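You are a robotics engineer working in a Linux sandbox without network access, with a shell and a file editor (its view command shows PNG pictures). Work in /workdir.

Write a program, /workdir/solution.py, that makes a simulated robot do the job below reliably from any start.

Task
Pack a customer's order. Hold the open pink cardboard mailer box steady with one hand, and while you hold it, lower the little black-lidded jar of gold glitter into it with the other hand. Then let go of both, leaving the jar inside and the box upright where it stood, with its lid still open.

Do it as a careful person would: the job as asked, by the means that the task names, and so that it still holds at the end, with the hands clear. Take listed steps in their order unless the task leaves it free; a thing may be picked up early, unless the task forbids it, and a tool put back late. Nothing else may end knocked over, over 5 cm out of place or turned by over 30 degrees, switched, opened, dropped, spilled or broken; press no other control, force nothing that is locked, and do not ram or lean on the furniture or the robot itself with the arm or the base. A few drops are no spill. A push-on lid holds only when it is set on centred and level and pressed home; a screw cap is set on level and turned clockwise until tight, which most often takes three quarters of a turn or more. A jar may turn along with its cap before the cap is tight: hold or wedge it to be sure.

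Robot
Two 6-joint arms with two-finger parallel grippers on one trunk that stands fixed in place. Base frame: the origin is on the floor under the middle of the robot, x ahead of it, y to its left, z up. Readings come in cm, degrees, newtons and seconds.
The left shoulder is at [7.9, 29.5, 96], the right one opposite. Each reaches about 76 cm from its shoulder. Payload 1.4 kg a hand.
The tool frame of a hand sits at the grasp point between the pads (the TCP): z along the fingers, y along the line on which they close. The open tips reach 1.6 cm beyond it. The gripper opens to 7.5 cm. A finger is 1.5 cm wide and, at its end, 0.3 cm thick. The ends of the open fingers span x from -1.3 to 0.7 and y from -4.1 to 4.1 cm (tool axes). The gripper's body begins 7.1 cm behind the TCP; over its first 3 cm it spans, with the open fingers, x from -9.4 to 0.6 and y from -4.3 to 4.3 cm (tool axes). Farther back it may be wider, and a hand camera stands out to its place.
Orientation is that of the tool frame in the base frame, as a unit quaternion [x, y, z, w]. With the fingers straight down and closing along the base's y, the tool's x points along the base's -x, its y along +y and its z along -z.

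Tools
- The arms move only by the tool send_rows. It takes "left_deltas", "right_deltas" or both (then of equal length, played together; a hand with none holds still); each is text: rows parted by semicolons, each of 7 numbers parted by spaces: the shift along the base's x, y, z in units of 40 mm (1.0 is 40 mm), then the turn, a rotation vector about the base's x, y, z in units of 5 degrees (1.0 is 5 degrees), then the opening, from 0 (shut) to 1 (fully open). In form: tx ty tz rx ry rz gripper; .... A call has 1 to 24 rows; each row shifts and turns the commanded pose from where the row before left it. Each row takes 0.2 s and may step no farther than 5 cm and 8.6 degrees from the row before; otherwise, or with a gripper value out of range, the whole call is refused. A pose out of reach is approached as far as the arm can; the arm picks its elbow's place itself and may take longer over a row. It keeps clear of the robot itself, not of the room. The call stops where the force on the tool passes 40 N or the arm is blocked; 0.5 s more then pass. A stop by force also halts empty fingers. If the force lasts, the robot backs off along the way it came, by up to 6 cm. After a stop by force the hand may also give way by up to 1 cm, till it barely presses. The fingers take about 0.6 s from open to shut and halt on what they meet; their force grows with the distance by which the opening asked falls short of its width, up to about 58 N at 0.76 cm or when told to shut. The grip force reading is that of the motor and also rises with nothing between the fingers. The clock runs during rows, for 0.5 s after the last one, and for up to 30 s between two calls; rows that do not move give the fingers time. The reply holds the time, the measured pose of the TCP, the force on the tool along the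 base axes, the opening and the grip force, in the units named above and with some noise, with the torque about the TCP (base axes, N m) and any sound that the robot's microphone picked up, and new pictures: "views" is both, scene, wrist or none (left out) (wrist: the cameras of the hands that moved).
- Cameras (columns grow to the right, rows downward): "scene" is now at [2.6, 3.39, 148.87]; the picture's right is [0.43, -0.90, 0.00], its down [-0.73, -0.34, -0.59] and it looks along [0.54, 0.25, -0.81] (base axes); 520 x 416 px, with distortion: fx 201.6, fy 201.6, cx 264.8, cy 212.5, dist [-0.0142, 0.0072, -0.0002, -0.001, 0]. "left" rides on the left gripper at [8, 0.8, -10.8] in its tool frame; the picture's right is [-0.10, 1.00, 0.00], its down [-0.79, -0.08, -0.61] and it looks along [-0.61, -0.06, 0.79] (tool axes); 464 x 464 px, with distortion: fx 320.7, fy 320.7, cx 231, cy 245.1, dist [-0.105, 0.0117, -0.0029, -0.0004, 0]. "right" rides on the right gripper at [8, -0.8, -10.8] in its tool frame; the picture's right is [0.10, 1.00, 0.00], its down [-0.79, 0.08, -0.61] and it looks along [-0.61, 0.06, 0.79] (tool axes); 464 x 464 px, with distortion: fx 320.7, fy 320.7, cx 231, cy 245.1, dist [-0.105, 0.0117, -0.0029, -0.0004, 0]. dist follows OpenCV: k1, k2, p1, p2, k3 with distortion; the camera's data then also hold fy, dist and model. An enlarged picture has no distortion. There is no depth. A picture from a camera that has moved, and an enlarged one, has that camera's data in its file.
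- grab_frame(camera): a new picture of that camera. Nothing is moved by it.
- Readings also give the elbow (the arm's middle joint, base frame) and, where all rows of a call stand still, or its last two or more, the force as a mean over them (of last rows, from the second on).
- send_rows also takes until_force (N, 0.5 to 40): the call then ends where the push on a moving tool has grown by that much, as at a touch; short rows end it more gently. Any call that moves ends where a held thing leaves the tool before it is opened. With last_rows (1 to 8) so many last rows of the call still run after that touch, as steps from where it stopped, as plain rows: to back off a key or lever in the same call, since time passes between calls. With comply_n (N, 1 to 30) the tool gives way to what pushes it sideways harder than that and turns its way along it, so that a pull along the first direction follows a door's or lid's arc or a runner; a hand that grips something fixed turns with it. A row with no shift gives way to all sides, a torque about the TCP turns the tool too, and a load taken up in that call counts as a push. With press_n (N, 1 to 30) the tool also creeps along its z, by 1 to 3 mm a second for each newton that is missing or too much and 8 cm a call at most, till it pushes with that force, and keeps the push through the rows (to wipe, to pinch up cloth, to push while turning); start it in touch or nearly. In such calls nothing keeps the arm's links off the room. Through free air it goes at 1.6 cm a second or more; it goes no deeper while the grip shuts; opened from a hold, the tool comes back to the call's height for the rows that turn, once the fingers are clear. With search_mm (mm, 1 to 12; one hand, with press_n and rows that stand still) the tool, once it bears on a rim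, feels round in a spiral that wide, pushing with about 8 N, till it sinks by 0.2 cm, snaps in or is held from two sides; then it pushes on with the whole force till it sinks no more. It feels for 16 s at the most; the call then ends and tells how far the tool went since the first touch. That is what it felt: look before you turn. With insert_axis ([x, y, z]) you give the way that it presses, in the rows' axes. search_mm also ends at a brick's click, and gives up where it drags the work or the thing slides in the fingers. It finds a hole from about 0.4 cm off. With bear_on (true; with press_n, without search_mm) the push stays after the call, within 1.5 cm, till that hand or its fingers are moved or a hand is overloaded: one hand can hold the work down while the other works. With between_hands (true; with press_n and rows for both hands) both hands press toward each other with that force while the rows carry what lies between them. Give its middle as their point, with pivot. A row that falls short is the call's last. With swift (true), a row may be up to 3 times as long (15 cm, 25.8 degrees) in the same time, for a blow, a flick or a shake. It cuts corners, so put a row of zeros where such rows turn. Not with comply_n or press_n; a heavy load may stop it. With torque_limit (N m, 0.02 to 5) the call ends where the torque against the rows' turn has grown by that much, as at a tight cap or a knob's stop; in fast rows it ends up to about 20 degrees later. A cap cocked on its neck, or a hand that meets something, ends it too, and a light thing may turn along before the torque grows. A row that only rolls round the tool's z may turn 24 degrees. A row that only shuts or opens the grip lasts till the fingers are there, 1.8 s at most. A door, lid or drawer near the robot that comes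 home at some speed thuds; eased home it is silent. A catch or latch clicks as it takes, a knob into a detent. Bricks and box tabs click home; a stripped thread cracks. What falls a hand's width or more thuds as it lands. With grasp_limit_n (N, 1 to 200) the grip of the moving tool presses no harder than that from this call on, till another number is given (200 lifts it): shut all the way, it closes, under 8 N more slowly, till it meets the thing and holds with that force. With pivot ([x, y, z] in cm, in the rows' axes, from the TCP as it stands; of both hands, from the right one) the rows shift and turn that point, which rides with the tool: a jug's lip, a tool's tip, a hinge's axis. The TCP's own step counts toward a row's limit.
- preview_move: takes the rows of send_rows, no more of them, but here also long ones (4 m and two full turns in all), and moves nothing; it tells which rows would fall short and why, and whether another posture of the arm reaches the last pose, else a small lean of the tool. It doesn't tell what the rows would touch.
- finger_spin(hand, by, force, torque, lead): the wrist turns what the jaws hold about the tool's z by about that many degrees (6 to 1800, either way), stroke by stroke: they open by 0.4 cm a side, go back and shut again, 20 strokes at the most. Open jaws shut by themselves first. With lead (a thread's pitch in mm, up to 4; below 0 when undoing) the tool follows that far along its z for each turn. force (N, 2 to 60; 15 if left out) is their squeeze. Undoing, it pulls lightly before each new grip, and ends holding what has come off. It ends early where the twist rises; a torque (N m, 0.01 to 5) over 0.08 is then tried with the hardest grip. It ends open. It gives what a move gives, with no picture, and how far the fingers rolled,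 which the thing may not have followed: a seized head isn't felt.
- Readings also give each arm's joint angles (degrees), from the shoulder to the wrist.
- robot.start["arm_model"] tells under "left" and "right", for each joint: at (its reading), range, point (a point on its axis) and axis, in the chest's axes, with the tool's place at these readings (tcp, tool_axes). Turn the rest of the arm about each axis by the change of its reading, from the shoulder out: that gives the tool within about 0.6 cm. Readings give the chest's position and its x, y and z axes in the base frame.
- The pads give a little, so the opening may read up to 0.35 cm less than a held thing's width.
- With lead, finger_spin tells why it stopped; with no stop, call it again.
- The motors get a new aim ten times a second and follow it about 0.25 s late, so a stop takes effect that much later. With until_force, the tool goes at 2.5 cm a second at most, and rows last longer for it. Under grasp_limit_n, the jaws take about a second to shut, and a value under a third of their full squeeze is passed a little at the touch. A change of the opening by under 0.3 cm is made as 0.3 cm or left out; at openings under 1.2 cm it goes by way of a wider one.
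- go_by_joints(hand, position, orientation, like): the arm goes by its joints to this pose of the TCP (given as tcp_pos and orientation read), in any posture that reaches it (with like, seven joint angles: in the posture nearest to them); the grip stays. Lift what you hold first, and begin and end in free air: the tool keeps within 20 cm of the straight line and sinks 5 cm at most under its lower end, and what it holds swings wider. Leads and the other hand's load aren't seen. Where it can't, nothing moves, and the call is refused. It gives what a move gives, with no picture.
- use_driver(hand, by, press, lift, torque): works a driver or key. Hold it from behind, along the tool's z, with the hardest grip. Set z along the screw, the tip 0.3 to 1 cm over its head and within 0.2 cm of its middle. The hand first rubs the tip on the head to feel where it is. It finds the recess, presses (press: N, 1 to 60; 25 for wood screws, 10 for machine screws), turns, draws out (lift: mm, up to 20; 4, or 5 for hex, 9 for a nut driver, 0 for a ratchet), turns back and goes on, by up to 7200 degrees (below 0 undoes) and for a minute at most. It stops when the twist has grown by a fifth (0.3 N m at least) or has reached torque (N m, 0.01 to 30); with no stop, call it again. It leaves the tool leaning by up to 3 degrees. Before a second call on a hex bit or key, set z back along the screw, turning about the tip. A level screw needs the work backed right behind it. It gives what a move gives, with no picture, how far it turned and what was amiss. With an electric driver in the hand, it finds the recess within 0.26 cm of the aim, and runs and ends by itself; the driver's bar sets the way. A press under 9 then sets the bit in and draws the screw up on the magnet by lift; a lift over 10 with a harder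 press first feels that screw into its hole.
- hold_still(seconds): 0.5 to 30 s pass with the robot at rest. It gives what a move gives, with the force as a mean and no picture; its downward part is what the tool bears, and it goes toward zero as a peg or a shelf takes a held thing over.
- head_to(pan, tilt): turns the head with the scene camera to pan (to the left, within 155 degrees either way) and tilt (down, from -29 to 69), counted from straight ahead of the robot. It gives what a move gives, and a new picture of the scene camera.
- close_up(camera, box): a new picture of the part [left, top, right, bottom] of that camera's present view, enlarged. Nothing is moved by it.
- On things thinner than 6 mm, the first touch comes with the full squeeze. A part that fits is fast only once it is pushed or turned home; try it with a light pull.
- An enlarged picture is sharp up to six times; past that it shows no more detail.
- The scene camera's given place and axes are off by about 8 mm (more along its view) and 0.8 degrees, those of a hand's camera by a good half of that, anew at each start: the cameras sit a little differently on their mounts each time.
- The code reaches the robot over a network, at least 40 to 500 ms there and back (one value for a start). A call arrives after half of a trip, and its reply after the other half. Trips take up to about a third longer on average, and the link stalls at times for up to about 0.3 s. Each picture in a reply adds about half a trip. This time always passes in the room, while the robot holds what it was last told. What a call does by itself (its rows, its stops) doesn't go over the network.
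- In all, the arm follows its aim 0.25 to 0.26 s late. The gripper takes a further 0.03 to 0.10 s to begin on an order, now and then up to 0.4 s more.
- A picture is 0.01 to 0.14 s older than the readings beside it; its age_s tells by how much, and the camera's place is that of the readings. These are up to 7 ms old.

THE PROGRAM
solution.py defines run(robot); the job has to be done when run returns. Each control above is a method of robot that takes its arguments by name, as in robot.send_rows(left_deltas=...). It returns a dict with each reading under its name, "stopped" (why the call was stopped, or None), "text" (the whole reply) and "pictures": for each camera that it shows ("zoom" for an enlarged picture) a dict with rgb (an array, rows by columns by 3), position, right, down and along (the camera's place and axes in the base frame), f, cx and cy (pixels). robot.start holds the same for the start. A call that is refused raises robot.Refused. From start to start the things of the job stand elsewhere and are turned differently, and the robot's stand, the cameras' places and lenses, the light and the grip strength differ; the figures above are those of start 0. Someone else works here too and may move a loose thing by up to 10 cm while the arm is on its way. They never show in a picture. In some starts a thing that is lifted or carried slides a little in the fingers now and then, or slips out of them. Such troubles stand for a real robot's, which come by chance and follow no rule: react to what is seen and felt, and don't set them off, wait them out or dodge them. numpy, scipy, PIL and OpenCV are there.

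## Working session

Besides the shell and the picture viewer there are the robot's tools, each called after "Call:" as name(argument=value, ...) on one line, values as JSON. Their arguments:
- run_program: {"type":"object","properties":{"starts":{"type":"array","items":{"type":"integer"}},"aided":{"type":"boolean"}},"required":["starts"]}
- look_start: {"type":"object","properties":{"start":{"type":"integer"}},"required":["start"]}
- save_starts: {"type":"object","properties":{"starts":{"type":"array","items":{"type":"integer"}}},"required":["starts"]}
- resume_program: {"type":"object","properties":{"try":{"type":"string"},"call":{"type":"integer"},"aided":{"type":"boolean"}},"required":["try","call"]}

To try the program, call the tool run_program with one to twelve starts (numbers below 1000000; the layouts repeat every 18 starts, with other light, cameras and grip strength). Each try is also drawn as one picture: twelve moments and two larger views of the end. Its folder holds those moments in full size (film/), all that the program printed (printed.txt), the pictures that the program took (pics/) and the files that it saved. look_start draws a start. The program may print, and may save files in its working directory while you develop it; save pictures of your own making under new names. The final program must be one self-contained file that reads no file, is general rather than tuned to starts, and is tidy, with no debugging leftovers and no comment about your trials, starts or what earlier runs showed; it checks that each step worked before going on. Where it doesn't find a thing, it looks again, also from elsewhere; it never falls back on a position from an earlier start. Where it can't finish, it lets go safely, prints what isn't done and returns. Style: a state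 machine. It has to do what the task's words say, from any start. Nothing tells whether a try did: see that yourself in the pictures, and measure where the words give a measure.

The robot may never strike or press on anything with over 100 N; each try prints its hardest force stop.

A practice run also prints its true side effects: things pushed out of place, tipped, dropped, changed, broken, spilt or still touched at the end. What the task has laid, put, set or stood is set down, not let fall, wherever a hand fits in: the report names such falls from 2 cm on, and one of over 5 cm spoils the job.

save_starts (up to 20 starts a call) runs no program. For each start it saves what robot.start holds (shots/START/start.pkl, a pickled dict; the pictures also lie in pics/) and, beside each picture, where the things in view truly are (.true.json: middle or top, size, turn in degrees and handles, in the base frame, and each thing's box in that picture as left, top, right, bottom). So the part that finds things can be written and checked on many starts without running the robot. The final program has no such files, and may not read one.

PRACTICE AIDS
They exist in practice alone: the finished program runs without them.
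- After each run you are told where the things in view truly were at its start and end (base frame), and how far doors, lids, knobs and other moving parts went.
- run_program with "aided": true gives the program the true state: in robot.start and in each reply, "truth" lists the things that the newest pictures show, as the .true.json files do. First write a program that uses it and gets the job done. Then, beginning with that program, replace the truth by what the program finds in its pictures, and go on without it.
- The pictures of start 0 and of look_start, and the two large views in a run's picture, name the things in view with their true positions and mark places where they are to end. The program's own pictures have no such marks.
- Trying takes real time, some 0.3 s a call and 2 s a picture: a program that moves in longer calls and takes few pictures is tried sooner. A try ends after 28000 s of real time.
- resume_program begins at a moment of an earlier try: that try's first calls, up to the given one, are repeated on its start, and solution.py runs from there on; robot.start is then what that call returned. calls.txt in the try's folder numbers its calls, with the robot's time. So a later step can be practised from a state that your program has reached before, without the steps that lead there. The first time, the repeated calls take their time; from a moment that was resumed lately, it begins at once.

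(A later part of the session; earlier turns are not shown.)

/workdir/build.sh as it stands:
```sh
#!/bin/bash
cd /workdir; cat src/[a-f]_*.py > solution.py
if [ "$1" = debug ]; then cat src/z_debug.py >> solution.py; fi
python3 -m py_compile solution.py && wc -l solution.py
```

```bash
cd /workdir; cat src/a_geom.py src/b_shapes.py src/e_robot.py
```

```text
from collections import namedtuple
from contextlib import contextmanager, suppress
from enum import Enum, auto

import cv2
import numpy as np
from scipy import ndimage
from scipy.spatial.transform import Rotation

UP = np.array([0.0, 0.0, 1.0])


# ---------------------------------------------------------------- geometry

def unit(v):
    v = np.asarray(v, float)
    return v / (np.linalg.norm(v, axis=-1, keepdims=True) + 1e-12)


def turn(rotvec_deg):
    """Rotation matrix of a rotation vector in degrees."""
    return Rotation.from_rotvec(np.asarray(rotvec_deg, float), degrees=True).as_matrix()


def turn_of(matrix):
    """Rotation vector in degrees of a rotation matrix."""
    return Rotation.from_matrix(matrix).as_rotvec(degrees=True)


def wrap(deg):
    return (deg + 180.0) % 360.0 - 180.0


class Pose:
    """A rigid frame: origin p (cm) and axes R (columns)."""

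    def __init__(self, p, R):
        self.p = np.asarray(p, float)
        self.R = np.asarray(R, float)

    def __matmul__(self, other):
        return Pose(self.p + self.R @ other.p, self.R @ other.R)

    def inverse(self):
        return Pose(-self.R.T @ self.p, self.R.T)

    def apply(self, points):
        return np.asarray(points, float) @ self.R.T + self.p

    def local(self, points):
        return (np.asarray(points, float) - self.p) @ self.R

    def shifted(self, shift):
        return Pose(self.p + np.asarray(shift, float), self.R)

    def toward(self, other, share):
        return Pose(self.p + share * (other.p - self.p),
                    turn(share * turn_of(other.R @ self.R.T)) @ self.R)

    def gap(self, other):
        """Distance (cm) and angle (degrees) to another pose."""
        return np.linalg.norm(other.p - self.p), np.linalg.norm(turn_of(other.R @ self.R.T))

    @property
    def yaw(self):
        return np.degrees(np.arctan2(self.R[1, 0], self.R[0, 0]))


def tool_axes(heading, lean):
    """Tool axes with a level closing line. The fingers lean by `lean` degrees from
    straight down toward `heading`; the hand camera is on the side they lean away from."""
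    h, t = np.broadcast_arrays(np.radians(heading), np.radians(lean))
    z = np.stack([np.cos(h) * np.sin(t), np.sin(h) * np.sin(t), -np.cos(t)], -1)
    y = np.stack([-np.sin(h), np.cos(h), np.zeros_like(h)], -1)
    return np.stack([np.cross(y, z), y, z], -1)


class Arm:
    """Closed-form inverse kinematics of one arm, built from the robot's arm model."""

    def __init__(self, model, chest):
        used = [0, 1, 3, 4, 5, 6]
        self.at = np.array(model["at"], float)[used]
        self.range = np.array(model["range"], float)[used]
        point = chest.apply(np.array(model["point"], float)[used])
        axis = unit(np.array(model["axis"], float)[used] @ chest.R.T)
        tool = Pose(chest.apply(model["tcp"]), chest.R @ np.array(model["tool_axes"], float).T)
        wrist = point[4] + axis[4] * np.dot(point[5] - point[4], axis[4])
        self.base, self.height = point[0], point[1, 2]
        self.wrist_in_tool = tool.local(wrist)
        out = unit((wrist - self.base) * [1, 1, 0])
        side = np.cross(UP, out)
        self.offset = np.dot(point[1] - self.base, out)
        self.links = np.linalg.norm([point[2] - point[1], point[3] - point[2], wrist - point[3]], axis=1)
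        _, _, raw = self._raw(tool.p, tool.R)
        across = np.cross(side, unit(wrist - point[3]))
        signs = [axis[0] @ UP, axis[1] @ side, axis[2] @ side, axis[3] @ side,
                 -axis[4] @ across, axis[5] @ tool.R[:, 2]]
        self.sign = np.sign(signs)
        self.zero = raw

    def _raw(self, p, R):
        """Joint places, spare stretch (cm) and geometric joint angles for tool poses."""
        wrist = p + R @ self.wrist_in_tool
        out = unit((wrist - self.base) * [1, 1, 0])
        side = np.cross(UP, out)
        x, z = R[..., 0], R[..., 2]
        swing = np.sum(z * side, -1)
        along = unit(z - swing[..., None] * side)
        pitch_joint = wrist - self.links[2] * along
        r = np.sum((pitch_joint - self.base) * out, -1) - self.offset
        h = pitch_joint[..., 2] - self.height
        a, b, d = self.links[0], self.links[1], np.hypot(r, h)
        bend = np.arccos(np.clip((d * d - a * a - b * b) / (2 * a * b), -1, 1))
        upper = np.arctan2(r, h) - np.arctan2(b * np.sin(bend), a + b * np.cos(bend))
        last = np.arctan2(np.sum(along * out, -1), along[..., 2])
        across = np.cross(side, along)
        roll = np.arctan2(np.sum(x * np.cross(z, across), -1), np.sum(x * across, -1))
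        angles = np.stack([np.arctan2(out[..., 1], out[..., 0]), upper, bend, last - upper - bend,
                           np.arcsin(np.clip(swing, -1, 1)), roll], -1)
        shoulder = self.base * [1, 1, 0] + self.offset * out + self.height * UP
        elbow = shoulder + a * (np.sin(upper)[..., None] * out + np.cos(upper)[..., None] * UP)
        return np.stack([shoulder, elbow, pitch_joint, wrist], -2), a + b - d, np.degrees(angles)

    def solve(self, p, R):
        """Joint places, and about how many cm the tool has left to the arm's limits."""
        joints, spare, raw = self._raw(np.asarray(p, float), R)
        q = self.at + self.sign * wrap(raw - self.zero)
        degrees_left = np.minimum(q - self.range[:, 0], self.range[:, 1] - q).min(-1)
        return joints, np.minimum(degrees_left / 3, 1.5 * (spare - 0.5))


def chest_of(reading):
    return Pose(reading["chest position"], np.array(reading["chest axes"], float).T)


def tool_of(reading, hand):
    return Pose(reading[hand + "_tcp_pos"], Rotation.from_quat(reading[hand + "_orientation"]).as_matrix())


class View:
    """A picture with its camera."""

    def __init__(self, picture):
        self.rgb = np.asarray(picture["rgb"])
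        axes = np.column_stack([picture["right"], picture["down"], picture["along"]])
        self.pose = Pose(picture["position"], Rotation.from_matrix(axes).as_matrix())
        self.f = np.array([picture["f"], picture.get("fy", picture["f"])], float)
        self.centre = np.array([picture["cx"], picture["cy"]], float)
        self.dist = np.array(picture.get("dist", np.zeros(5)), float)
        self.size = np.array(self.rgb.shape[1::-1])

    def _distort(self, xy):
        k1, k2, p1, p2, k3 = self.dist
        x, y = xy[..., 0], xy[..., 1]
        r2 = np.minimum(x * x + y * y, 4.0)
        gain = 1 + r2 * (k1 + r2 * (k2 + r2 * k3))
        return np.stack([x * gain + 2 * p1 * x * y + p2 * (r2 + 2 * x * x),
                         y * gain + p1 * (r2 + 2 * y * y) + 2 * p2 * x * y], -1)

    def pixels(self, in_camera):
        """Pixels of points given in the camera's frame."""
        xy = in_camera[..., :2] / np.maximum(in_camera[..., 2:], 0.5)
        return self._distort(xy) * self.f + self.centre

    def project(self, points):
        return self.pixels(self.pose.local(points))

    def rays(self, pixels):
        """Directions in the camera's frame (z = 1) through pixels."""
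        aim = (np.asarray(pixels, float) - self.centre) / self.f
        xy = aim.copy()
        for _ in range(10):
            xy += aim - self._distort(xy)
        return np.concatenate([xy, np.ones_like(xy[..., :1])], -1)

    def on_level(self, pixels, z):
        """Where the rays through pixels meet the level plane at height z."""
        rays = self.rays(pixels) @ self.pose.R.T
        return self.pose.p + rays * ((z - self.pose.p[2]) / np.minimum(rays[..., 2:], -1e-3))

    def inside(self, pixels, border=0):
        return np.all((pixels >= border) & (pixels <= self.size - 1 - border), -1)


# ---------------------------------------------------------------- shapes (cm)

TABLE_Z = 76.0
BOX_DEPTH, BOX_WIDTH = 5.47, 8.0        # from the box's middle
BOX_RIM, BOX_FLOOR, BOX_WALL = 3.9, 0.35, 0.28
LID_OPEN, FLOOR_PLATE = 115.0, 4
JAR_RADIUS, JAR_HEIGHT, CAP_RADIUS = 2.1, 3.5, 2.05
FULL_OPENING = 7.5
FINGER_PAD = np.array([[-2.8, 0, -1.55], [-1.7, 0, 0.1], [-0.28, 0, 1.62], [0.7, 0, 1.62], [0.75, 0, -2.5]])
CAMERA_IN_TOOL = np.array([8.0, 0.0, -10.8])
LINK_RADII = (4.2, 4.8, 4.2, 4.2, 4.5, 5.0)


def box_plates(lid_angle=LID_OPEN):
    """The box as rectangles: four walls, floor, lid, tuck flap and tab. Its frame lies in the
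    middle of its underside, with x toward the front wall and y along the hinge."""
    a = np.radians(lid_angle)
    along, inward = np.array([np.cos(a), 0, np.sin(a)]), np.array([np.sin(a), 0, -np.cos(a)])
    hinge = np.array([-5.44, 0.0, 4.0])

    def strip(start, end, half):
        side = np.array([0.0, half, 0.0])
        return [start - side, start + side, end + side, end - side]

    floor = np.array([[1, 1, 0], [-1, 1, 0], [-1, -1, 0], [1, -1, 0]]) * [BOX_DEPTH, BOX_WIDTH, 0]
    walls = [[p, q, q + BOX_RIM * UP, p + BOX_RIM * UP] for p, q in zip(floor, np.roll(floor, -1, 0))]
    return np.array(walls + [floor, strip(hinge, hinge + 11.1 * along, 7.91),
                             strip(hinge + 10.8 * along, hinge + 10.8 * along + 2.1 * inward, 7.59),
                             strip(hinge + 10.8 * along, hinge + 12.3 * along, 1.66)])


def hand_spheres(opening):
    """Spheres (x, y, z, radius; tool frame) that cover a hand: fingers, slide, motor, camera."""
    spheres = []
    for z, back, thickness in ((1.3, -0.7, 0.5), (0.2, -1.9, 0.7), (-1.0, -3.0, 0.9), (-2.4, -4.3, 1.4),
                               (-4.0, -6.0, 2.0), (-5.8, -9.1, 2.5)):
        r = thickness / 2
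        count = int(np.ceil((0.8 - back - thickness) / (1.0 + r))) + 1
        spheres += [(x, side * (opening / 2 + r), z, r)
                    for x in np.linspace(back + r, 0.8 - r, count) for side in (-1, 1)]
    spheres += [(x, y, -7.5, 1.3) for x in np.linspace(-8.1, -0.4, 4) for y in (-3.3, -1.1, 1.1, 3.3)]
    spheres += [(-4.4, 0, z, 3.0) for z in (-10.0, -12.2, -14.4, -16.6)] + [(-7.8, 0, -9.8, 1.8)]
    spheres += [(x, 0, -12.1, 0.9) for x in (0.0, 2.0, 4.0, 6.0)] + [(9.1, 0, -11.9, 1.9)]
    return np.array(spheres)


def jar_spheres():
    """Spheres that cover an upright jar, from its foot."""
    a = np.radians(np.arange(0, 360, 45))
    return np.array([((JAR_RADIUS - 0.5) * np.cos(t), (JAR_RADIUS - 0.5) * np.sin(t), z, 0.6)
                     for t in a for z in (0.55, JAR_HEIGHT - 0.55)])


# ---------------------------------------------------------------- robot

FAST, STEADY, SLOW = 3.0, 1.6, 0.8      # cm a row
TURN_PER_CM = 2.4                       # degrees that count as one cm of a row
ROWS_A_CALL = 24


class Trouble(Exception):
    """A step did not work."""


class Rig:
    """The robot with its latest readings."""

    def __init__(self, robot):
        self.robot, self.reading = robot, robot.start
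        self.left, self.right = Hand(self, "left"), Hand(self, "right")

    def head_view(self, pan, tilt):
        self.reading = self.robot.head_to(pan=pan, tilt=tilt)
        return View(self.reading["pictures"]["scene"])

    def enlarged(self, view, place, reach):
        """An enlarged scene view of what lies within reach (cm) of a place."""
        half = np.minimum(reach * view.f[0] / view.pose.local(place)[2] * np.array([1.25, 1.0]), view.size / 2)
        middle = np.clip(view.project(place), half, view.size - half)
        box = [int(value) for value in (*(middle - half), *(middle + half))]
        return View(self.robot.close_up(camera="scene", box=box)["pictures"]["zoom"])


class Hand(Limb):
    """A hand that moves to true poses, and learns from its camera where it truly is."""

    def __init__(self, rig, name):
        start = rig.robot.start
        super().__init__(Arm(start["arm_model"][name], chest_of(start)))
        self.rig, self.name, self.opening = rig, name, start[name + "_grip_width"]
        self.mount = tool_of(start, name).inverse() @ View(start["pictures"][name]).pose
        self.camera_shift, self.camera_contrast = np.zeros(3), 0.0

    def corrected(self, read):
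        return Pose(read.p + self.shift, read.R @ self.twist)

    @property
    def pose(self):
        return self.corrected(tool_of(self.rig.reading, self.name))

    @property
    def stance(self):
        return stance_of(self.pose)

    @property
    def width(self):
        return self.rig.reading[self.name + "_grip_width"]

    def present_body(self):
        return self.body(self.stance, self.width)

    @contextmanager
    def trying(self, stance):
        """Notes the stance as one that failed, should there be trouble."""
        try:
            yield
        except Trouble:
            self.failed.append(stance)
            raise

    def rows_through(self, poses, pace):
        """Evenly paced rows from the present pose through the given ones."""
        poses = [self.pose, *poses]
        gaps = np.array([a.gap(b) for a, b in zip(poses, poses[1:])])
        marks = np.r_[0, np.cumsum(np.maximum(gaps[:, 0], gaps[:, 1] / TURN_PER_CM) + 1e-6)]
        stops = np.interp(np.linspace(0, marks[-1], int(marks[-1] / pace) + 2), marks, np.arange(len(poses)))
        legs = np.minimum(stops.astype(int), len(poses) - 2)
        path = [poses[leg].toward(poses[leg + 1], stop - leg) for leg, stop in zip(legs, stops)]
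        return [[*(b.p - a.p) / 4, *turn_of(b.R @ a.R.T) / 5, self.still()[6]]
                for a, b in zip(path, path[1:])]

    def still(self):
        return [0, 0, 0, 0, 0, 0, min(self.opening / FULL_OPENING, 1.0)]

    def rows_down(self, depth, count):
        return [[0, 0, -depth / count / 4, *self.still()[3:]]] * count + [self.still()]

    def send(self, rows, **options):
        """Plays rows, as far as the arm reaches; tells whether nothing stopped them."""
        for first in range(0, len(rows), ROWS_A_CALL):
            text = "; ".join(" ".join(f"{value:.4f}" for value in row) for row in rows[first:first + ROWS_A_CALL])
            self.rig.reading = self.rig.robot.send_rows(**{self.name + "_deltas": text}, **options)
            if self.rig.reading["stopped"] or "out of reach" in self.rig.reading["text"]:
                break
        return not self.rig.reading["stopped"]

    def follow(self, stances, pace):
        """Moves through the stances and comes to rest; tells whether that is near the last one."""
        poses = [stance_pose(stance) for stance in stances]
        if not self.send(self.rows_through(poses, pace) + [self.still()] * 2):
            raise Trouble(f"the {self.name} hand was stopped: {self.rig.reading['stopped']}")
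        distance, angle = self.pose.gap(poses[-1])
        return distance < 3.5 and angle < 10.0

    def settle(self, stance, across=0.25, height=0.3):
        """Takes out what the soft joints leave of the way to a stance. Returns the distance left."""
        for _ in range(3):
            miss, angle = stance[:3] - self.pose.p, self.pose.gap(stance_pose(stance))[1]
            if np.linalg.norm(miss[:2]) < across and abs(miss[2]) < height and angle < 1.5:
                break
            self.follow([stance], SLOW)
        return np.linalg.norm(stance[:3] - self.pose.p)

    def sink_to_touch(self, lowest):
        """Sinks in small steps until the hand no longer follows them; tells whether that came about."""
        while self.pose.p[2] > lowest:
            before = self.pose.p[2]
            if not self.send(self.rows_down(0.6, 2)) or before - self.pose.p[2] < 0.2:
                return True
        return False

    def grip(self, opening, **options):
        self.opening = opening
        self.send([self.still()], **options)

    def view(self, picture=None):
        """A picture of the hand's camera, placed as truly as is known."""
        view = View(picture or self.rig.robot.grab_frame(camera=self.name)["pictures"][self.name])
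        view.tool = self.corrected(view.pose @ self.mount.inverse())
        if self.width > FULL_OPENING - 0.2:
            view.pose = self.mount
            shift, contrast = camera_offset(view, FULL_OPENING)
            if contrast > max(self.camera_contrast, 0.5):
                self.camera_shift, self.camera_contrast = shift, contrast
        view.pose = view.tool @ self.mount.shifted(self.camera_shift)
        return view

    def learn(self, view, error):
        """Takes in that what the view shows truly lies at `error` times where it seemed."""
        true = error @ view.tool
        self.shift = self.shift + true.p - view.tool.p
        self.twist = self.twist @ view.tool.R.T @ true.R
```

```bash
cd /workdir; cat src/c_vision.py
```

```text
# ---------------------------------------------------------------- vision

def sample(image, pixels):
    return ndimage.map_coordinates(image, [pixels[..., 1], pixels[..., 0]], order=1, mode="nearest")


def along_lines(corners, count):
    """Evenly spread points, and their directions, on the lines between successive corners."""
    a, b = np.asarray(corners[:-1], float), np.asarray(corners[1:], float)
    share = (np.arange(count) + 0.5)[None, :, None] / count
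    return (a[:, None] + share * (b - a)[:, None]).reshape(-1, 3), np.repeat(unit(b - a), count, 0)


def normals_in(view, points, directions):
    """Pixels of points on edges, and the edges' normals in the picture."""
    pixels = view.project(points)
    return pixels, unit(view.project(points + 0.05 * directions) - pixels)[:, ::-1] * [1, -1]


class Colours:
    """Colour maps of a view that depend little on the light."""

    def __init__(self, view):
        logs = np.log(cv2.GaussianBlur(view.rgb.astype(np.float32), (0, 0), 0.8) + 8)
        self.light = logs.mean(2)
        self.warmth = logs[..., 0] - logs[..., 2]
        self.pinkness = logs[..., 0] + logs[..., 2] - 2 * logs[..., 1]
        pink = (self.pinkness > 0.25) & (self.warmth > -0.05) & (self.warmth < 0.6)
        self.pink = cv2.morphologyEx(pink.astype(np.uint8), cv2.MORPH_OPEN, np.ones((2, 2), np.uint8)) > 0
        # Dark grey may be a hand in front of the box, so only the rest tells where the box is not.
        bright = self.light > np.percentile(self.light, 90) - 0.4
        self.not_box = (self.pinkness < 0.16) & ((self.warmth > 0.25) | bright)

    def disregard(self, view, centres, radii):
        """Takes what these spheres cover as telling nothing about where the box ends."""
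        covered = np.zeros(self.light.shape, np.uint8)
        for centre, radius in zip(view.pose.local(centres), radii):
            if centre[2] > radius + 1 and np.abs(centre[:2]).max() < 1.3 * centre[2]:
                cv2.circle(covered, tuple(int(value) for value in view.pixels(centre)),
                           int(view.f[0] * radius / centre[2]), 1, -1)
        self.not_box &= covered == 0


def camera_offset(view, opening):
    """How far a hand camera sits from its given place, found from the outline of the fingers.
    The view's pose is in the tool frame. Returns the offset and the outline's contrast."""
    light = Colours(view).light
    points, outward = [], []
    for side in (-1, 1):
        corners = np.array([*FINGER_PAD[:4], [0.7, 0.27, 1.6], [0.75, 0.68, -1.2], [0.7, 1.5, -3.2]])
        p, directions = along_lines((corners + [0, opening / 2, 0]) * [1, side, 1], 6)
        points.append(p)
        outward.append(side * normals_in(view, p, directions)[1])
    points, outward = np.vstack(points), np.vstack(outward)
    best, contrast = np.zeros(3), 0.0
    for reach, count, probe in ((2.0, 21, 4.0), (0.3, 11, 2.0), (0.09, 7, 1.2)):
        steps = np.linspace(-reach, reach, count)
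        offsets = best + np.stack(np.meshgrid(steps / 2, steps / 2, steps), -1).reshape(-1, 3) @ view.pose.R.T
        pixels = view.project(points[None] - offsets[:, None])
        rise = sample(light, pixels + probe * outward) - sample(light, pixels - probe * outward)
        score = np.tanh(rise / 0.4).mean(1)
        best, contrast = offsets[score.argmax()], score.max()
    return best, contrast


def nudged(pose, step, pivot):
    """The pose shifted by step[:3] and turned about the pivot by step[3:6]."""
    R = turn(step[3:6])
    return Pose(pivot + R @ (pose.p - pivot) + step[:3], R @ pose.R)


def box_silhouette(view, pose, lid_angle=LID_OPEN):
    mask = np.zeros(view.rgb.shape[:2], np.uint8)
    plates = box_plates(lid_angle)
    share = np.arange(6)[None, None, :, None] / 6
    rims = (plates[:, :, None] + share * (np.roll(plates, -1, 1) - plates)[:, :, None]).reshape(len(plates), -1, 3)
    for rim in np.round(view.project(pose.apply(rims)) * 8).astype(np.int32):
        cv2.fillPoly(mask, [rim], 1, shift=3)
    return cv2.morphologyEx(mask, cv2.MORPH_CLOSE, np.ones((3, 3), np.uint8))


def box_overlap(colours, silhouette):
    """How well a silhouette agrees with the pink in a picture, from 0 to 1."""
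    inside = silhouette > 0
    labels, _ = ndimage.label(colours.pink)
    touched = np.isin(labels, np.unique(labels[inside & colours.pink]))
    shared = np.count_nonzero(inside & colours.pink)
    return shared / (np.count_nonzero(touched) + np.count_nonzero(inside & colours.not_box) + 30.0)


def box_edge_points(lid_angle):
    edges = [along_lines(np.vstack([plate, plate[:1]]), count)
             for plate, count in zip(box_plates(lid_angle), (20, 20, 20, 20, 1, 20, 8, 3))]
    return np.vstack([e[0] for e in edges]), np.vstack([e[1] for e in edges])


def match_box_outline(view, colours, pose, lid_angle, reach):
    """Pairs the model's outline with the nearest borders of pink within `reach` pixels."""
    points, directions = box_edge_points(lid_angle)
    pixels, normals = normals_in(view, pose.apply(points), directions @ pose.R.T)
    mask = box_silhouette(view, pose, lid_angle).astype(np.float32)
    drop = sample(mask, pixels - 1.8 * normals) - sample(mask, pixels + 1.8 * normals)
    index = np.flatnonzero((np.abs(drop) > 0.9) & view.inside(pixels, 5)
                           & (view.pose.local(pose.apply(points))[:, 2] > 3))
    pixels, normals = pixels[index], normals[index] * np.sign(drop[index])[:, None]
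    steps = np.arange(-reach - 4, reach + 4.1, 0.5)
    lines = pixels[:, None] + steps[None, :, None] * normals[:, None]
    pinkness, clear = sample(colours.pinkness, lines), sample(colours.not_box.astype(np.float32), lines)
    here, beyond, middle = pinkness[:, 8:-8], pinkness[:, 9:-7], (pinkness[:, :-16] + pinkness[:, 16:]) / 2
    border = ((pinkness[:, :-16] > 0.24) & (clear[:, 16:] > 0.5) & (here >= middle) & (beyond < middle)
              & view.inside(lines[:, 16:]))
    offsets = np.where(border, steps[8:-8] + 0.5 * (here - middle) / np.maximum(here - beyond, 1e-4), np.inf)
    offsets = offsets[np.arange(len(index)), np.abs(offsets).argmin(1)] if len(index) else np.zeros(0)
    found = np.isfinite(offsets)
    return index[found], pixels[found] + offsets[found, None] * normals[found], normals[found]


def robust_step(misses, state, spread, scale):
    """One Gauss-Newton step on pixel misses, drawn toward a zero state with the given spread.
    Returns the new state and its covariance."""
    miss = misses(state)
    slopes = np.stack([(misses(state + 0.01 * e) - miss) / 0.01 for e in np.eye(len(state))], 1)
    weight = 1 / (scale ** 2 + miss ** 2) / 4
    information = slopes.T @ (slopes * weight[:, None]) + np.diag(1 / spread ** 2)
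    step = np.linalg.solve(information, slopes.T @ (weight * miss) + state / spread ** 2)
    return state - step, np.linalg.inv(information)


class BoxFit:
    """The box's pose in a view, from a guess. `spread` is how far the guess may be off:
    shifts (3), turns about the pivot (3) and the lid's angle."""

    def __init__(self, view, colours, guess, lid_angle, pivot, spread, start=None):
        spread = np.asarray(spread, float)
        state = np.zeros(7) if start is None else np.asarray(start, float)
        for reach in (60, 45, 32, 22, 15, 10, 7, 5, 4, 3):
            index, targets, normals = match_box_outline(view, colours, nudged(guess, state, pivot),
                                                        lid_angle + state[6], reach)
            points = box_edge_points(lid_angle)[0][index]
            swing = box_edge_points(lid_angle + 1.0)[0][index] - points

            def misses(s):
                seen = view.project(nudged(guess, s, pivot).apply(points + s[6] * swing))
                return np.sum((seen - targets) * normals, 1)

            for _ in range(3):
                state, covariance = robust_step(misses, state, spread, reach / 5)
        self.pose, self.lid_angle = nudged(guess, state, pivot), lid_angle + state[6]
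        self.edges = int(np.sum(np.abs(misses(state)) < 1.5))
        self.doubt = float(np.sqrt(np.trace(covariance[:3, :3])))
        self.overlap = box_overlap(colours, box_silhouette(view, self.pose, self.lid_angle))
        self.good = self.overlap > 0.82 and self.edges + 8 > 0.6 * len(index)


def pink_places(view, table):
    """Places on the table with a patch of pink of about the box's size, best first."""
    count, _, stats, centres = cv2.connectedComponentsWithStats(Colours(view).pink.astype(np.uint8))
    places = []
    for stat, centre in zip(stats[1:], centres[1:]):
        place = view.on_level(centre, table + 4)
        area = stat[cv2.CC_STAT_AREA] * (view.pose.local(place)[2] / view.f[0]) ** 2
        if 50 < area < 600 and np.linalg.norm(place[:2]) < 90:
            places.append((abs(np.log(area / 250)), place))
    return [place for _, place in sorted(places, key=lambda entry: entry[0])]


def find_box(view, place):
    """Fits the box, turned any way, to the pink patch near a place in an enlarged scene view."""
    colours = Colours(view)
    labels, count = ndimage.label(colours.pink)
    if not count:
        return None
    rows, columns = np.nonzero(labels == 1 + np.bincount(labels.ravel())[1:].argmax())
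    middle, table = np.array([columns.mean(), rows.mean()]), place[2] - 4
    guesses = []
    for yaw in range(-180, 180, 10):
        pose = Pose([*place[:2], table], turn([0, 0, yaw]))
        for _ in range(2):
            m = cv2.moments(box_silhouette(view, pose), True)
            drawn = np.array([m["m10"], m["m01"]]) / max(m["m00"], 1)
            pose = pose.shifted(view.on_level(middle, place[2]) - view.on_level(drawn, place[2]))
        mask = box_silhouette(view, pose) > 0
        guesses.append((np.sum(mask & colours.pink) / np.sum(mask | colours.pink), pose))
    guesses.sort(key=lambda entry: -entry[0])
    fits = [BoxFit(view, colours, pose, LID_OPEN, pose.p, [3, 3, 2, 0.6, 0.6, 15, 2]) for _, pose in guesses[:5]]
    return max(fits, key=lambda fit: fit.overlap)


def cap_places(view, centre, reach, table):
    """Places on the table, near a centre, that look like a small dark round cap; best first."""
    light = Colours(view).light
    steps = np.arange(-reach, reach + 0.01, 0.5)
    grid = np.stack(np.meshgrid(centre[0] + steps, centre[1] + steps, [table + JAR_HEIGHT], indexing="ij"), -1)[:, :, 0]
    toward = unit((view.pose.p - grid) * [1, 1, 0])
    across = np.cross(UP, toward)

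    def ring(radius, angles, drop=0.0):
        return np.stack([sample(light, view.project(
            grid + radius * (np.cos(a) * toward + np.sin(a) * across) - drop * UP)) for a in np.radians(angles)])

    cap = np.sort(np.concatenate([ring(0, [0]), ring(1.5, range(0, 360, 45))]), 0)[-2]
    around = np.concatenate([ring(2.9, range(90, 271, 30)), ring(JAR_RADIUS, (-40, 0, 40), 2.6)])
    score = np.where(view.inside(view.project(grid), 4), np.sort(around, 0)[2:5].mean(0) - cap, 0)
    peaks = (score == ndimage.maximum_filter(score, 9)) & (score > 0.35)
    order = np.argsort(-score[peaks])
    return list(grid[peaks][order] - JAR_HEIGHT * UP)


class JarFit:
    """The foot of the upright jar in a view, from the outline of its black cap."""

    def __init__(self, view, guess, height_spread):
        colours = Colours(view)
        spread, state = np.array([2.0, 2.0, height_spread]), np.zeros(3)
        toward = unit((view.pose.p - guess) * [1, 1, 0])
        across = np.cross(UP, toward)
        distance = np.linalg.norm((view.pose.p - guess)[:2])
        size = JAR_RADIUS * view.f[0] / np.linalg.norm(view.pose.p - guess)
        graze = np.arccos(min(JAR_RADIUS / max(distance, 1e-3), 1.0))
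        angles = np.linspace(graze, 2 * np.pi - graze, 25)[:, None]
        rim = CAP_RADIUS * (np.cos(angles) * toward + np.sin(angles) * across) + JAR_HEIGHT * UP
        flank = np.outer([0.2, 0.45, 0.7], UP)
        points, directions = along_lines(np.vstack([rim[0] - flank[::-1], rim, rim[-1] - flank]), 2)
        unlike_cap = colours.light + colours.pinkness + colours.warmth / 2
        for share in (0.45, 0.3, 0.15, 0.08):
            pixels, normals = normals_in(view, guess + state + points, directions)
            middle = view.project(guess + state + (JAR_HEIGHT - 0.4) * UP)
            normals *= np.sign(np.sum(normals * (pixels - middle), 1))[:, None]
            reach = max(share * size, 2.5)
            steps = np.arange(-reach - 1.5, reach + 1.6, 0.25)
            level = sample(unlike_cap, pixels[:, None] + steps[None, :, None] * normals[:, None])
            rise = level[:, 12:] - level[:, :-12]
            found = rise.max(1) > 0.2
            targets = pixels + steps[6:-6][rise.argmax(1), None] * normals

            def misses(s):
                return np.sum((view.project(guess + s + points) - targets) * normals, 1)[found]

            for _ in range(3):
                state, covariance = robust_step(misses, state, spread, reach / 5)
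        self.foot = guess + state
        self.share = float(np.sum(np.abs(misses(state)) < 1.2)) / len(points)
        self.doubt = float(np.sqrt(np.trace(covariance)))
        a, h = (g.reshape(-1, 1) for g in np.meshgrid(np.radians(np.arange(-70, 71, 5)), np.arange(0.3, 2.6, 0.1)))
        body = view.project(self.foot + JAR_RADIUS * (np.cos(a) * toward + np.sin(a) * across) + h * UP)
        top = view.project(self.foot + 0.6 * (rim - JAR_HEIGHT * UP) + JAR_HEIGHT * UP)
        self.darkness = float(np.percentile(sample(colours.light, body), 85) - np.median(sample(colours.light, top)))
        self.gold = float(np.percentile(sample(colours.warmth, body), 95) - np.median(sample(colours.warmth, top)))
        self.capped = self.share > 0.55 and self.darkness > 0.25
        self.good = self.capped and self.darkness > 0.4 and self.gold > 0.15


def jar_drift(before, after):
    """How far the jar between a hand's fingers has moved against that hand from one view of its camera
    to another: the distance and its downward part. None if the jar is not found again."""
    foot = before.tool.p + to_jar_foot(stance_of(before.tool))
    outline = before.project(foot + jar_spheres()[:, :3])
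    corner = np.maximum(outline.min(0), 0).astype(int)
    (left, top), (right, bottom) = corner, outline.max(0).astype(int)
    old, new = (light - cv2.GaussianBlur(light, (0, 0), 6) for light in (Colours(before).light, Colours(after).light))
    _, likeness, _, found = cv2.minMaxLoc(cv2.matchTemplate(new, old[top:bottom, left:right], cv2.TM_CCOEFF_NORMED))
    down = before.project(foot + UP) - before.project(foot + 2 * UP)
    shift = (found - corner) / np.linalg.norm(down)
    return (np.linalg.norm(shift), shift @ unit(down)) if likeness > 0.55 else None
```

```bash
cd /workdir; cat src/d_plan.py src/z_debug.py
```

```text
# ---------------------------------------------------------------- planning
# A stance is (x, y, z, heading, lean) of a tool; arrays of stances are checked all at once.

HOLD_HEIGHT, HOLD_OPENING, HOLD_HOVER = 3.5, 5.6, 4.0
GRIP_HEIGHT, JAR_AHEAD, RELEASE_OPENING, CARRY_LIFT = 2.3, 0.4, 5.3, 5.6
LEANS, HEADINGS = np.arange(-30, 56, 5), np.arange(-180, 180, 10)
TRUNK_RADIUS, SHOULDER_Y = 13.0, 30.0
LEAST_GAP, WORST_COST = 0.15, 3.0

Plan = namedtuple("Plan", "cost hold pick place")


def stance_pose(stance):
    return Pose(stance[:3], tool_axes(stance[3], stance[4]))


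def stance_of(pose):
    y, z = pose.R[:, 1], pose.R[:, 2]
    heading = np.arctan2(-y[0], y[1])
    lean = np.arctan2(z[0] * np.cos(heading) + z[1] * np.sin(heading), -z[2])
    return np.array([*pose.p, *np.degrees([heading, lean])])


def withdrawn(stances, up, back=0.0):
    """Stances moved upward, and backward along the fingers."""
    stances = np.array(stances, float)
    stances[..., :3] += up * UP - back * tool_axes(stances[..., 3], stances[..., 4])[..., 2]
    return stances


def to_jar_foot(stances):
    """From the tool to the foot of the jar that it holds in the middle of its pads."""
    return JAR_AHEAD * tool_axes(stances[..., 3], 90.0)[..., 2] - GRIP_HEIGHT * UP


def combinations(*values):
    return np.stack(np.meshgrid(*values, indexing="ij"), -1).reshape(-1, len(values)).astype(float)


def risk(gap):
    return np.exp(-np.maximum(gap, -20.0) / 0.6)


class Body(namedtuple("Body", "centres as_read radii margin")):
    """Spheres round an arm for each of several stances: where they truly are, and where the
    robot reads them. It is by the latter that the robot keeps its arms apart."""

    def part(self, index, stride=1):
        return Body(self.centres[index, ::stride], self.as_read[index, ::stride], self.radii[::stride], self.margin[index])

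    def room_to(self, other):
        """The room to the other arm, which counts for less than that to a thing at rest."""
        gap = np.inf
        for mine, theirs in ((self.centres, other.centres[0]), (self.as_read, other.as_read[0])):
            a, b = (mine - theirs[0]).reshape(-1, 3), theirs - theirs[0]
            distance = np.sqrt(np.maximum((a * a).sum(1)[:, None] + (b * b).sum(1) - 2 * a @ b.T, 0))
            gap = np.minimum(gap, ((distance - other.radii).min(1).reshape(mine.shape[:2]) - self.radii).min(1))
        return (gap - 0.4) / 1.5


class Limb:
    """An arm with its hand, how far the hand truly is from where it is read, and the stances
    that have failed it."""

    def __init__(self, arm):
        self.arm, self.shift, self.twist, self.failed = arm, np.zeros(3), np.eye(3), []

    def reach(self, stances):
        return self.arm.solve(stances[:, :3] - self.shift, tool_axes(stances[:, 3], stances[:, 4]) @ self.twist.T)

    def body(self, stances, opening, with_jar=False):
        stances = np.atleast_2d(stances)
        p, R = stances[:, None, :3], tool_axes(stances[:, 3], stances[:, 4])
        joints, margin = self.reach(stances)
        shoulder, elbow, pitch_joint, wrist = (joints + self.shift).transpose(1, 0, 2)
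        motor = np.cross(unit(wrist - pitch_joint), np.cross(UP, unit((wrist - shoulder) * [1, 1, 0])))
        links = [wrist + 4.5 * motor, pitch_joint + 2 * motor]
        links += [pitch_joint + share * (elbow - pitch_joint) for share in (0.15, 0.35, 0.55, 0.75)]
        hand, jar = hand_spheres(opening), jar_spheres()[:None if with_jar else 0]
        rest = np.concatenate([np.stack(links, 1), p + to_jar_foot(stances)[:, None] + jar[:, :3]], 1)
        true, as_read = (np.concatenate([p + hand[:, :3] @ axes.transpose(0, 2, 1), rest], 1) for axes in (R, R @ self.twist.T))
        padding = np.minimum(0.025 * np.linalg.norm(hand[:, :3], axis=1), 0.4)
        radii = np.concatenate([hand[:, 3] + padding, LINK_RADII, jar[:, 3]])
        return Body(np.float32(true), np.float32(as_read - self.shift), np.float32(radii), margin)

    def distrust(self, stances):
        """An added cost for stances like those that have failed."""
        cost = np.zeros(len(stances))
        for failed in self.failed:
            cost += 0.7 * np.exp(-np.sum((wrap(stances - failed) / [2.5, 2.5, 2.5, 20, 12]) ** 2, 1))
        return cost


class World:
    """Where the box and the jar's foot are."""

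    def __init__(self, box, lid_angle, jar):
        self.box, self.lid_angle, self.jar = box, lid_angle, jar

    @property
    def table(self):
        return self.box.p[2]

    def gap_to_box(self, body):
        least = np.inf
        for plate in np.float32(self.box.apply(np.delete(box_plates(self.lid_angle), FLOOR_PLATE, 0))):
            sides = plate[[1, 3]] - plate[0]
            axes = np.float32(unit([*sides, np.cross(*sides)]))
            half = np.float32([*np.linalg.norm(sides, axis=1) / 2, 0.1])
            beyond = np.maximum(np.abs((body.centres - plate.mean(0)) @ axes.T) - half, 0)
            least = np.minimum(least, np.einsum("knj,knj->kn", beyond, beyond))
        return (np.sqrt(least) - body.radii).min(1)

    def gap_to_jar(self, body):
        offset = body.centres - self.jar
        return (np.hypot(np.maximum(np.hypot(offset[..., 0], offset[..., 1]) - JAR_RADIUS, 0),
                         np.maximum(offset[..., 2] - JAR_HEIGHT, 0)) - body.radii).min(1)

    def gap(self, body, other=None, mind_jar=True):
        """The room (cm) that each stance of a body has to things, to the robot and to its joint limits."""
        bulky = body.radii > 1.2
        x, y, z = body.centres[:, bulky].transpose(2, 0, 1)
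        beside = np.maximum(np.abs(y) - np.where(z < self.table + 28, SHOULDER_Y, 0), 0)
        gaps = [self.gap_to_box(body), body.margin, (z - body.radii[bulky]).min(1) - self.table,
                (np.hypot(x, beside) - body.radii[bulky]).min(1) - TRUNK_RADIUS]
        if mind_jar and self.jar is not None:
            gaps.append(self.gap_to_jar(body))
        if other is not None:
            gaps.append(body.room_to(other))
        return np.min(gaps, 0)

    def inside_box(self, foot):
        x, y, z = self.box.local(foot)
        return abs(x) < BOX_DEPTH and abs(y) < BOX_WIDTH and z < 2.0

    def floor_at(self, foot):
        return self.table + BOX_FLOOR * self.inside_box(foot)


def ranked(world, limb, stances, extra, opening, approach, other=None, mind_jar=False, with_jar=False):
    """Those stances that are free all along their approach (pairs of up and back), and their
    costs; cheapest first."""
    gap = limb.reach(stances)[1]
    for up, back in approach:
        free = gap > LEAST_GAP
        stances, extra = stances[free], extra[free]
        body = limb.body(withdrawn(stances, up, back), opening, with_jar)
        gap = np.minimum(gap[free], world.gap(body, other, mind_jar))
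    cost = np.where(gap > LEAST_GAP, risk(gap) + extra + 0.02 * (stances[:, 4] / 40) ** 2 + limb.distrust(stances), np.inf)
    order = np.argsort(cost)[:np.isfinite(cost).sum()]
    return stances[order], cost[order]


def corner_spots(sides, axes):
    """Where in the box's frame a tool with these axes pinches a front corner without shifting it:
    the inner finger wedges between the two walls and the outer one meets the corner's edge."""
    mirror, corner = np.column_stack([np.ones(len(sides)), sides]), np.array([BOX_DEPTH, BOX_WIDTH])
    pad = along_lines(FINGER_PAD, 12)[0] @ axes.transpose(0, 2, 1)
    sunk = pad[..., 2:] + HOLD_HEIGHT < BOX_RIM
    inner = corner - BOX_WALL - np.where(sunk, pad[..., :2] * mirror[:, None], -np.inf).max(1)
    closing = axes[:, :2, 1] * mirror
    return (inner + closing * np.sum((corner - inner) * closing, 1, keepdims=True) / 2) * mirror


def box_holds(world, limb):
    """Ways to pinch the box: by the front wall, by a side wall or across a front corner."""
    depth, width = BOX_DEPTH - BOX_WALL / 2, BOX_WIDTH - BOX_WALL / 2
    front = combinations([depth], np.linspace(-6, 6, 11), [HOLD_HEIGHT], [-90, 90], LEANS)
    flanks = combinations(np.linspace(-3.6, 3.6, 9), [-width, width], [HOLD_HEIGHT], [0, 180], LEANS)
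    side, skew, flip, lean = combinations([-1, 1], [-15, -8, 0, 8, 15], [0, 180], LEANS).T
    heading = skew + flip - 45 * side
    corners = np.column_stack([corner_spots(side, tool_axes(heading, lean)), np.full(len(side), HOLD_HEIGHT), heading, lean])
    stances = np.vstack([front, flanks, corners])
    stances[:, :3], stances[:, 3] = world.box.apply(stances[:, :3]), wrap(stances[:, 3] + world.box.yaw)
    extra = np.r_[np.zeros(len(front) + len(flanks)), 0.15 + 0.15 * (skew / 15) ** 2 + 0.4 * (lean < 30)]
    return ranked(world, limb, stances, extra, HOLD_OPENING, [(0, 0), (2, 0), (HOLD_HOVER, 0), (HOLD_HOVER, 4)], mind_jar=True)


def jar_picks(world, limb, other):
    stances = combinations(*world.jar[:, None], HEADINGS, LEANS)
    stances[:, :3] -= to_jar_foot(stances)
    return ranked(world, limb, stances, np.zeros(len(stances)), FULL_OPENING,
                  [(0, 0), (CARRY_LIFT, 0), (CARRY_LIFT, 4)], other)


def jar_places(world, limb, lean_costs):
    """Ways to set the jar down in the box, with a lean that it can also be picked with."""
    along = np.array([1.4, 2.6, 3.3, 4.0, 4.6])
    stances = combinations([-2, -1, 0, 1, 2], [*-along, 0, *along], [BOX_FLOOR + GRIP_HEIGHT], HEADINGS, list(lean_costs))
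    stances[:, :3] = world.box.apply(stances[:, :3])
    extra = np.array([lean_costs[lean] for lean in stances[:, 4]])
    return ranked(world, limb, stances, extra, RELEASE_OPENING, [(0, 0), (CARRY_LIFT / 2, 0), (CARRY_LIFT, 0)], with_jar=True)


def plan_job(world, holder, packer, hold=None, bound=WORST_COST):
    """The hold, pick and place that leave the most room, or None. A given hold is kept."""
    holds, hold_costs = box_holds(world, holder) if hold is None else ([hold], [0.0])
    picks, pick_costs = jar_picks(world, packer, None if hold is None else holder.body(hold, 1.0))
    if not len(holds) or not len(picks):
        return None
    lean_costs = {lean: pick_costs[picks[:, 4] == lean].min() for lean in np.unique(picks[:, 4])}
    places, place_costs = jar_places(world, packer, lean_costs)
    low, high = (packer.body(withdrawn(places, up), RELEASE_OPENING, True) for up in (0, CARRY_LIFT + 0.5))
    picking = packer.body(picks, FULL_OPENING)
    best = None
    for hold, hold_cost in zip(holds, hold_costs):
        held = holder.body(hold, 1.0)
        index = np.flatnonzero(hold_cost + place_costs < bound)
        room = np.full(len(index), np.inf)
        for body, stride in ((low, 12), (low, 3), (low, 1), (high, 1)):
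            room = np.minimum(room, body.part(index, stride).room_to(held))
            cost = hold_cost + place_costs[index] + risk(room)
            hopeful = (cost < bound) & (room > 0)
            index, room, cost = index[hopeful], room[hopeful], cost[hopeful]
        if len(index):
            place = places[index[cost.argmin()]]
            same = np.flatnonzero(picks[:, 4] == place[4])
            total = (cost.min() + pick_costs[same] - lean_costs[place[4]] + risk(picking.part(same).room_to(held))
                     + 0.02 * np.abs(wrap(picks[same, 3] - place[3])) / 90)
            if total.min() < bound:
                best = Plan(total.min(), hold, picks[same[total.argmin()]], place)
                bound = best.cost
    return best


def plan_route(world, limb, start, goal, opening, other, with_jar=False):
    """Stances that lead from start to goal with room to spare, and the least gap on the way.
    With the jar in hand, the lean stays as it is and the way stays low."""
    random = np.random.default_rng(0)
    weights = np.array([1, 1, 1, 0.2, 0.2])
    share = np.linspace(0, 1, 9)[1:, None]

    def judge(corners):
        steps = np.diff(corners, axis=1)
        stances = (corners[:, :-1, None] + share * steps[:, :, None]).reshape(-1, 5)
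        gap = world.gap(limb.body(stances, opening, with_jar), other, not with_jar).reshape(len(corners), 3, -1)
        length = np.linalg.norm(steps * weights, axis=2)
        height = stances[:, 2].reshape(gap.shape)
        unease = 0.3 * np.abs(height - goal[2]) if with_jar else np.exp((world.table + 8 - height) / 4)
        cost = ((1 + unease + 10 * np.exp(-np.maximum(gap, -30) / 1.2)).mean(2) * length).sum(1)
        return cost + 100 * risk(gap.min((1, 2))), gap.min((1, 2)), stances.reshape(len(corners), -1, 5)

    ends = [np.r_[goal[:3], start[3] + wrap(goal[3] - start[3]) + extra, goal[4]] for extra in (0, -360, 360)]
    corners = np.array([np.linspace(start, end, 4) for end in ends])
    cost, gap, routes = judge(corners)
    for spread in (8, 12, 6, 3, 8, 2):
        if gap[cost.argmin()] > (1.4 if with_jar else 2.5):
            break
        noise = random.normal(size=(48, 4, 5)) + random.normal(size=(48, 1, 5))
        noise *= 0.7 * spread * np.array([0, 1, 1, 0])[:, None] * ([1, 1, 0.2, 3, 0] if with_jar else [1, 1, 0.6, 3, 2])
        noise[0] = 0
        corners = corners[cost.argmin()] + noise
        cost, gap, routes = judge(corners)
    return routes[cost.argmin()], gap[cost.argmin()]


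def viewpoint(world, limb, stance, target, opening, other):
    """A roomy stance behind and above another, from which the hand's camera sees a target well."""
    offsets = combinations([4, 7, 10, 13], [3, 6, 9, 12], [-20, -10, 0, 8], [-15, 0, 15])
    stances = np.array([withdrawn(stance + [0, 0, 0, swing, tilt], up, back) for up, back, tilt, swing in offsets])
    seen = np.einsum("ki,kij->kj", target - stances[:, :3], tool_axes(stances[:, 3], stances[:, 4])) - CAMERA_IN_TOOL
    off_best = np.degrees(np.arctan2(-seen[:, 0], seen[:, 2])) - 21
    cost = (off_best / 10) ** 2 + np.abs(offsets - [6, 9, 0, 0]) @ [0.04, 0.04, 0.015, 0.02]
    body = limb.body(stances, opening)
    return stances[np.argmin(cost - np.minimum(world.gap(body._replace(margin=2 * body.margin), other), 3.5))]


# ---------------------------------------------------------------- practice-only logging
import pickle as _pickle, time as _time
np.set_printoptions(precision=2, suppress=True, linewidth=220)
_D = dict(truth={}, log=[], state="", job=None, lines=[])
def _say(*a): _D["lines"].append(" ".join(str(x) for x in a))
class _Spy:
    def __init__(s, robot):
        s._r = robot; s.start = robot.start; s.Refused = robot.Refused; s.n = 0; s._take(robot.start)
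    def _take(s, r):
        for t in r.get("truth") or []: _D["truth"][t["name"]] = t
    def __getattr__(s, name):
        f = getattr(s._r, name)
        def g(**k):
            r = f(**k); s._take(r); s.n += 1
            if name == "send_rows":
                h = "left" if "left_deltas" in k else "right"; rows = k[h + "_deltas"].split(";")
                tot = np.array([[float(v) for v in x.split()] for x in rows]).sum(0)
                _say("  #%d %.1fs %s n=%d d=%s r=%s %s -> %s w=%.2f g=%.0f F=%s %s" % (s.n, r["clock"], h[0], len(rows), tot[:3] * 4, (tot[3:6] * 5).round(1),
                     {a: b for a, b in k.items() if "deltas" not in a} or "", np.array(r[h + "_tcp_pos"]), r[h + "_grip_width"], r[h + "_grasp_force"], np.array(r[h + "_wrist_force"]).round(0), r["stopped"] or ""))
                for l in r["text"].split("\n"):
                    if "reach" in l or "sound" in l or "short" in l: _say("     !", l)
            for cam, pic in (r.get("pictures") or {}).items():
                job = _D["job"]
                _D["log"].append(dict(n=s.n, state=_D["state"], cam=cam, pic=pic, truth=dict(_D["truth"]),
                                      r={a: b for a, b in job.rig.reading.items() if a not in ("pictures", "text", "arm_model", "truth")}))
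            return r
        return g
def _wrap(cls, name, after):
    f = getattr(cls, name)
    def g(self, *a, **k):
        r = f(self, *a, **k); after(self, r, *a, **k); return r
    setattr(cls, name, g)
def _tb():
    t = _D["truth"].get("mailer box"); j = _D["truth"].get("glitter jar")
    return "truth box %s %s/%s jar %s/%s" % (t and t["centre"], t and t["yaw"], t and t["tilt"], j and j["centre"], j and j["tilt"])
def _view_after(self, v, *a, **k):
    if not a and not k: _D["log"][-1].update(pose=(v.pose.p, v.pose.R), tool=(v.tool.p, v.tool.R), world=_D["job"].world and (_D["job"].world.box.p, _D["job"].world.box.R, _D["job"].world.jar))
_wrap(Hand, "view", _view_after)
def _fit_after(self, fit, hand, view, *a, **k):
    e = self.world.box @ fit.pose.inverse(); T = e @ view.tool
    _say("  fit", hand.name[0], fit.good, "ov %.2f ed %d db %.2f" % (fit.overlap, fit.edges, fit.doubt), "d", T.p - view.tool.p, turn_of(e.R).round(1), "bias", hand.shift, turn_of(hand.twist).round(1), "cam", hand.camera_shift, "%.2f" % hand.camera_contrast, "at", self.world.box.local(T.p))
    if _D["log"]: _D["log"][-1]["box"] = (fit.pose.p, fit.pose.R, fit.lid_angle)
_wrap(Job, "fit_box", _fit_after)
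def _jar_after(self, r, view, guess, *a):
    _say("  jar", self.good, self.foot, "from", np.array(guess), "sh %.2f dk %.2f g %.2f db %.2f" % (self.share, self.darkness, self.gold, self.doubt))
    if _D["log"]: _D["log"][-1].setdefault("jars", []).append((self.foot, self.good))
_wrap(JarFit, "__init__", _jar_after)
_wrap(Job, "box_in_scene", lambda s, f, v: _say("  scene box", f and (f.pose.p, round(f.pose.yaw, 1), round(f.lid_angle, 1), round(f.overlap, 2), f.edges)))
_drift = jar_drift
def jar_drift(*a):
    r = _drift(*a); _say("  drift", r and np.array(r), _tb()); return r
_route = plan_route
def plan_route(*a, **k):
    r = _route(*a, **k); _say("  route gap %.1f to" % r[1], r[0][-1]); return r
def _state(name):
    f = getattr(Job, name)
    def g(self):
        _D["state"] = name; _say(name.upper(), "%.0fs" % self.rig.reading["clock"], _tb())
        try: r = f(self)
        except Trouble as t: _say("  TROUBLE", t); raise
        if name.startswith("plan") and self.plan: _say("  plan %.2f" % self.plan.cost, self.holder.name, "hold", self.world.box.local(self.plan.hold[:3]), self.plan.hold[3:], "pick", self.plan.pick, "place", self.world.box.local(self.plan.place[:3]), self.plan.place[3:])
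        return r
    setattr(Job, name, g)
for _s in State:
    if _s is not State.END: _state(_s.name.lower())
def run(robot):
    job = _D["job"] = Job(_Spy(robot))
    try: job.run()
    finally:
        _say("END %.0fs" % job.rig.reading["clock"], _tb())
        open("trace.txt", "w").write("\n".join(_D["lines"]) + "\n"); _pickle.dump(_D["log"], open("log.pkl", "wb"))
```

```bash
cd /workdir; ./build.sh debug
```

```text
1390 solution.py
```

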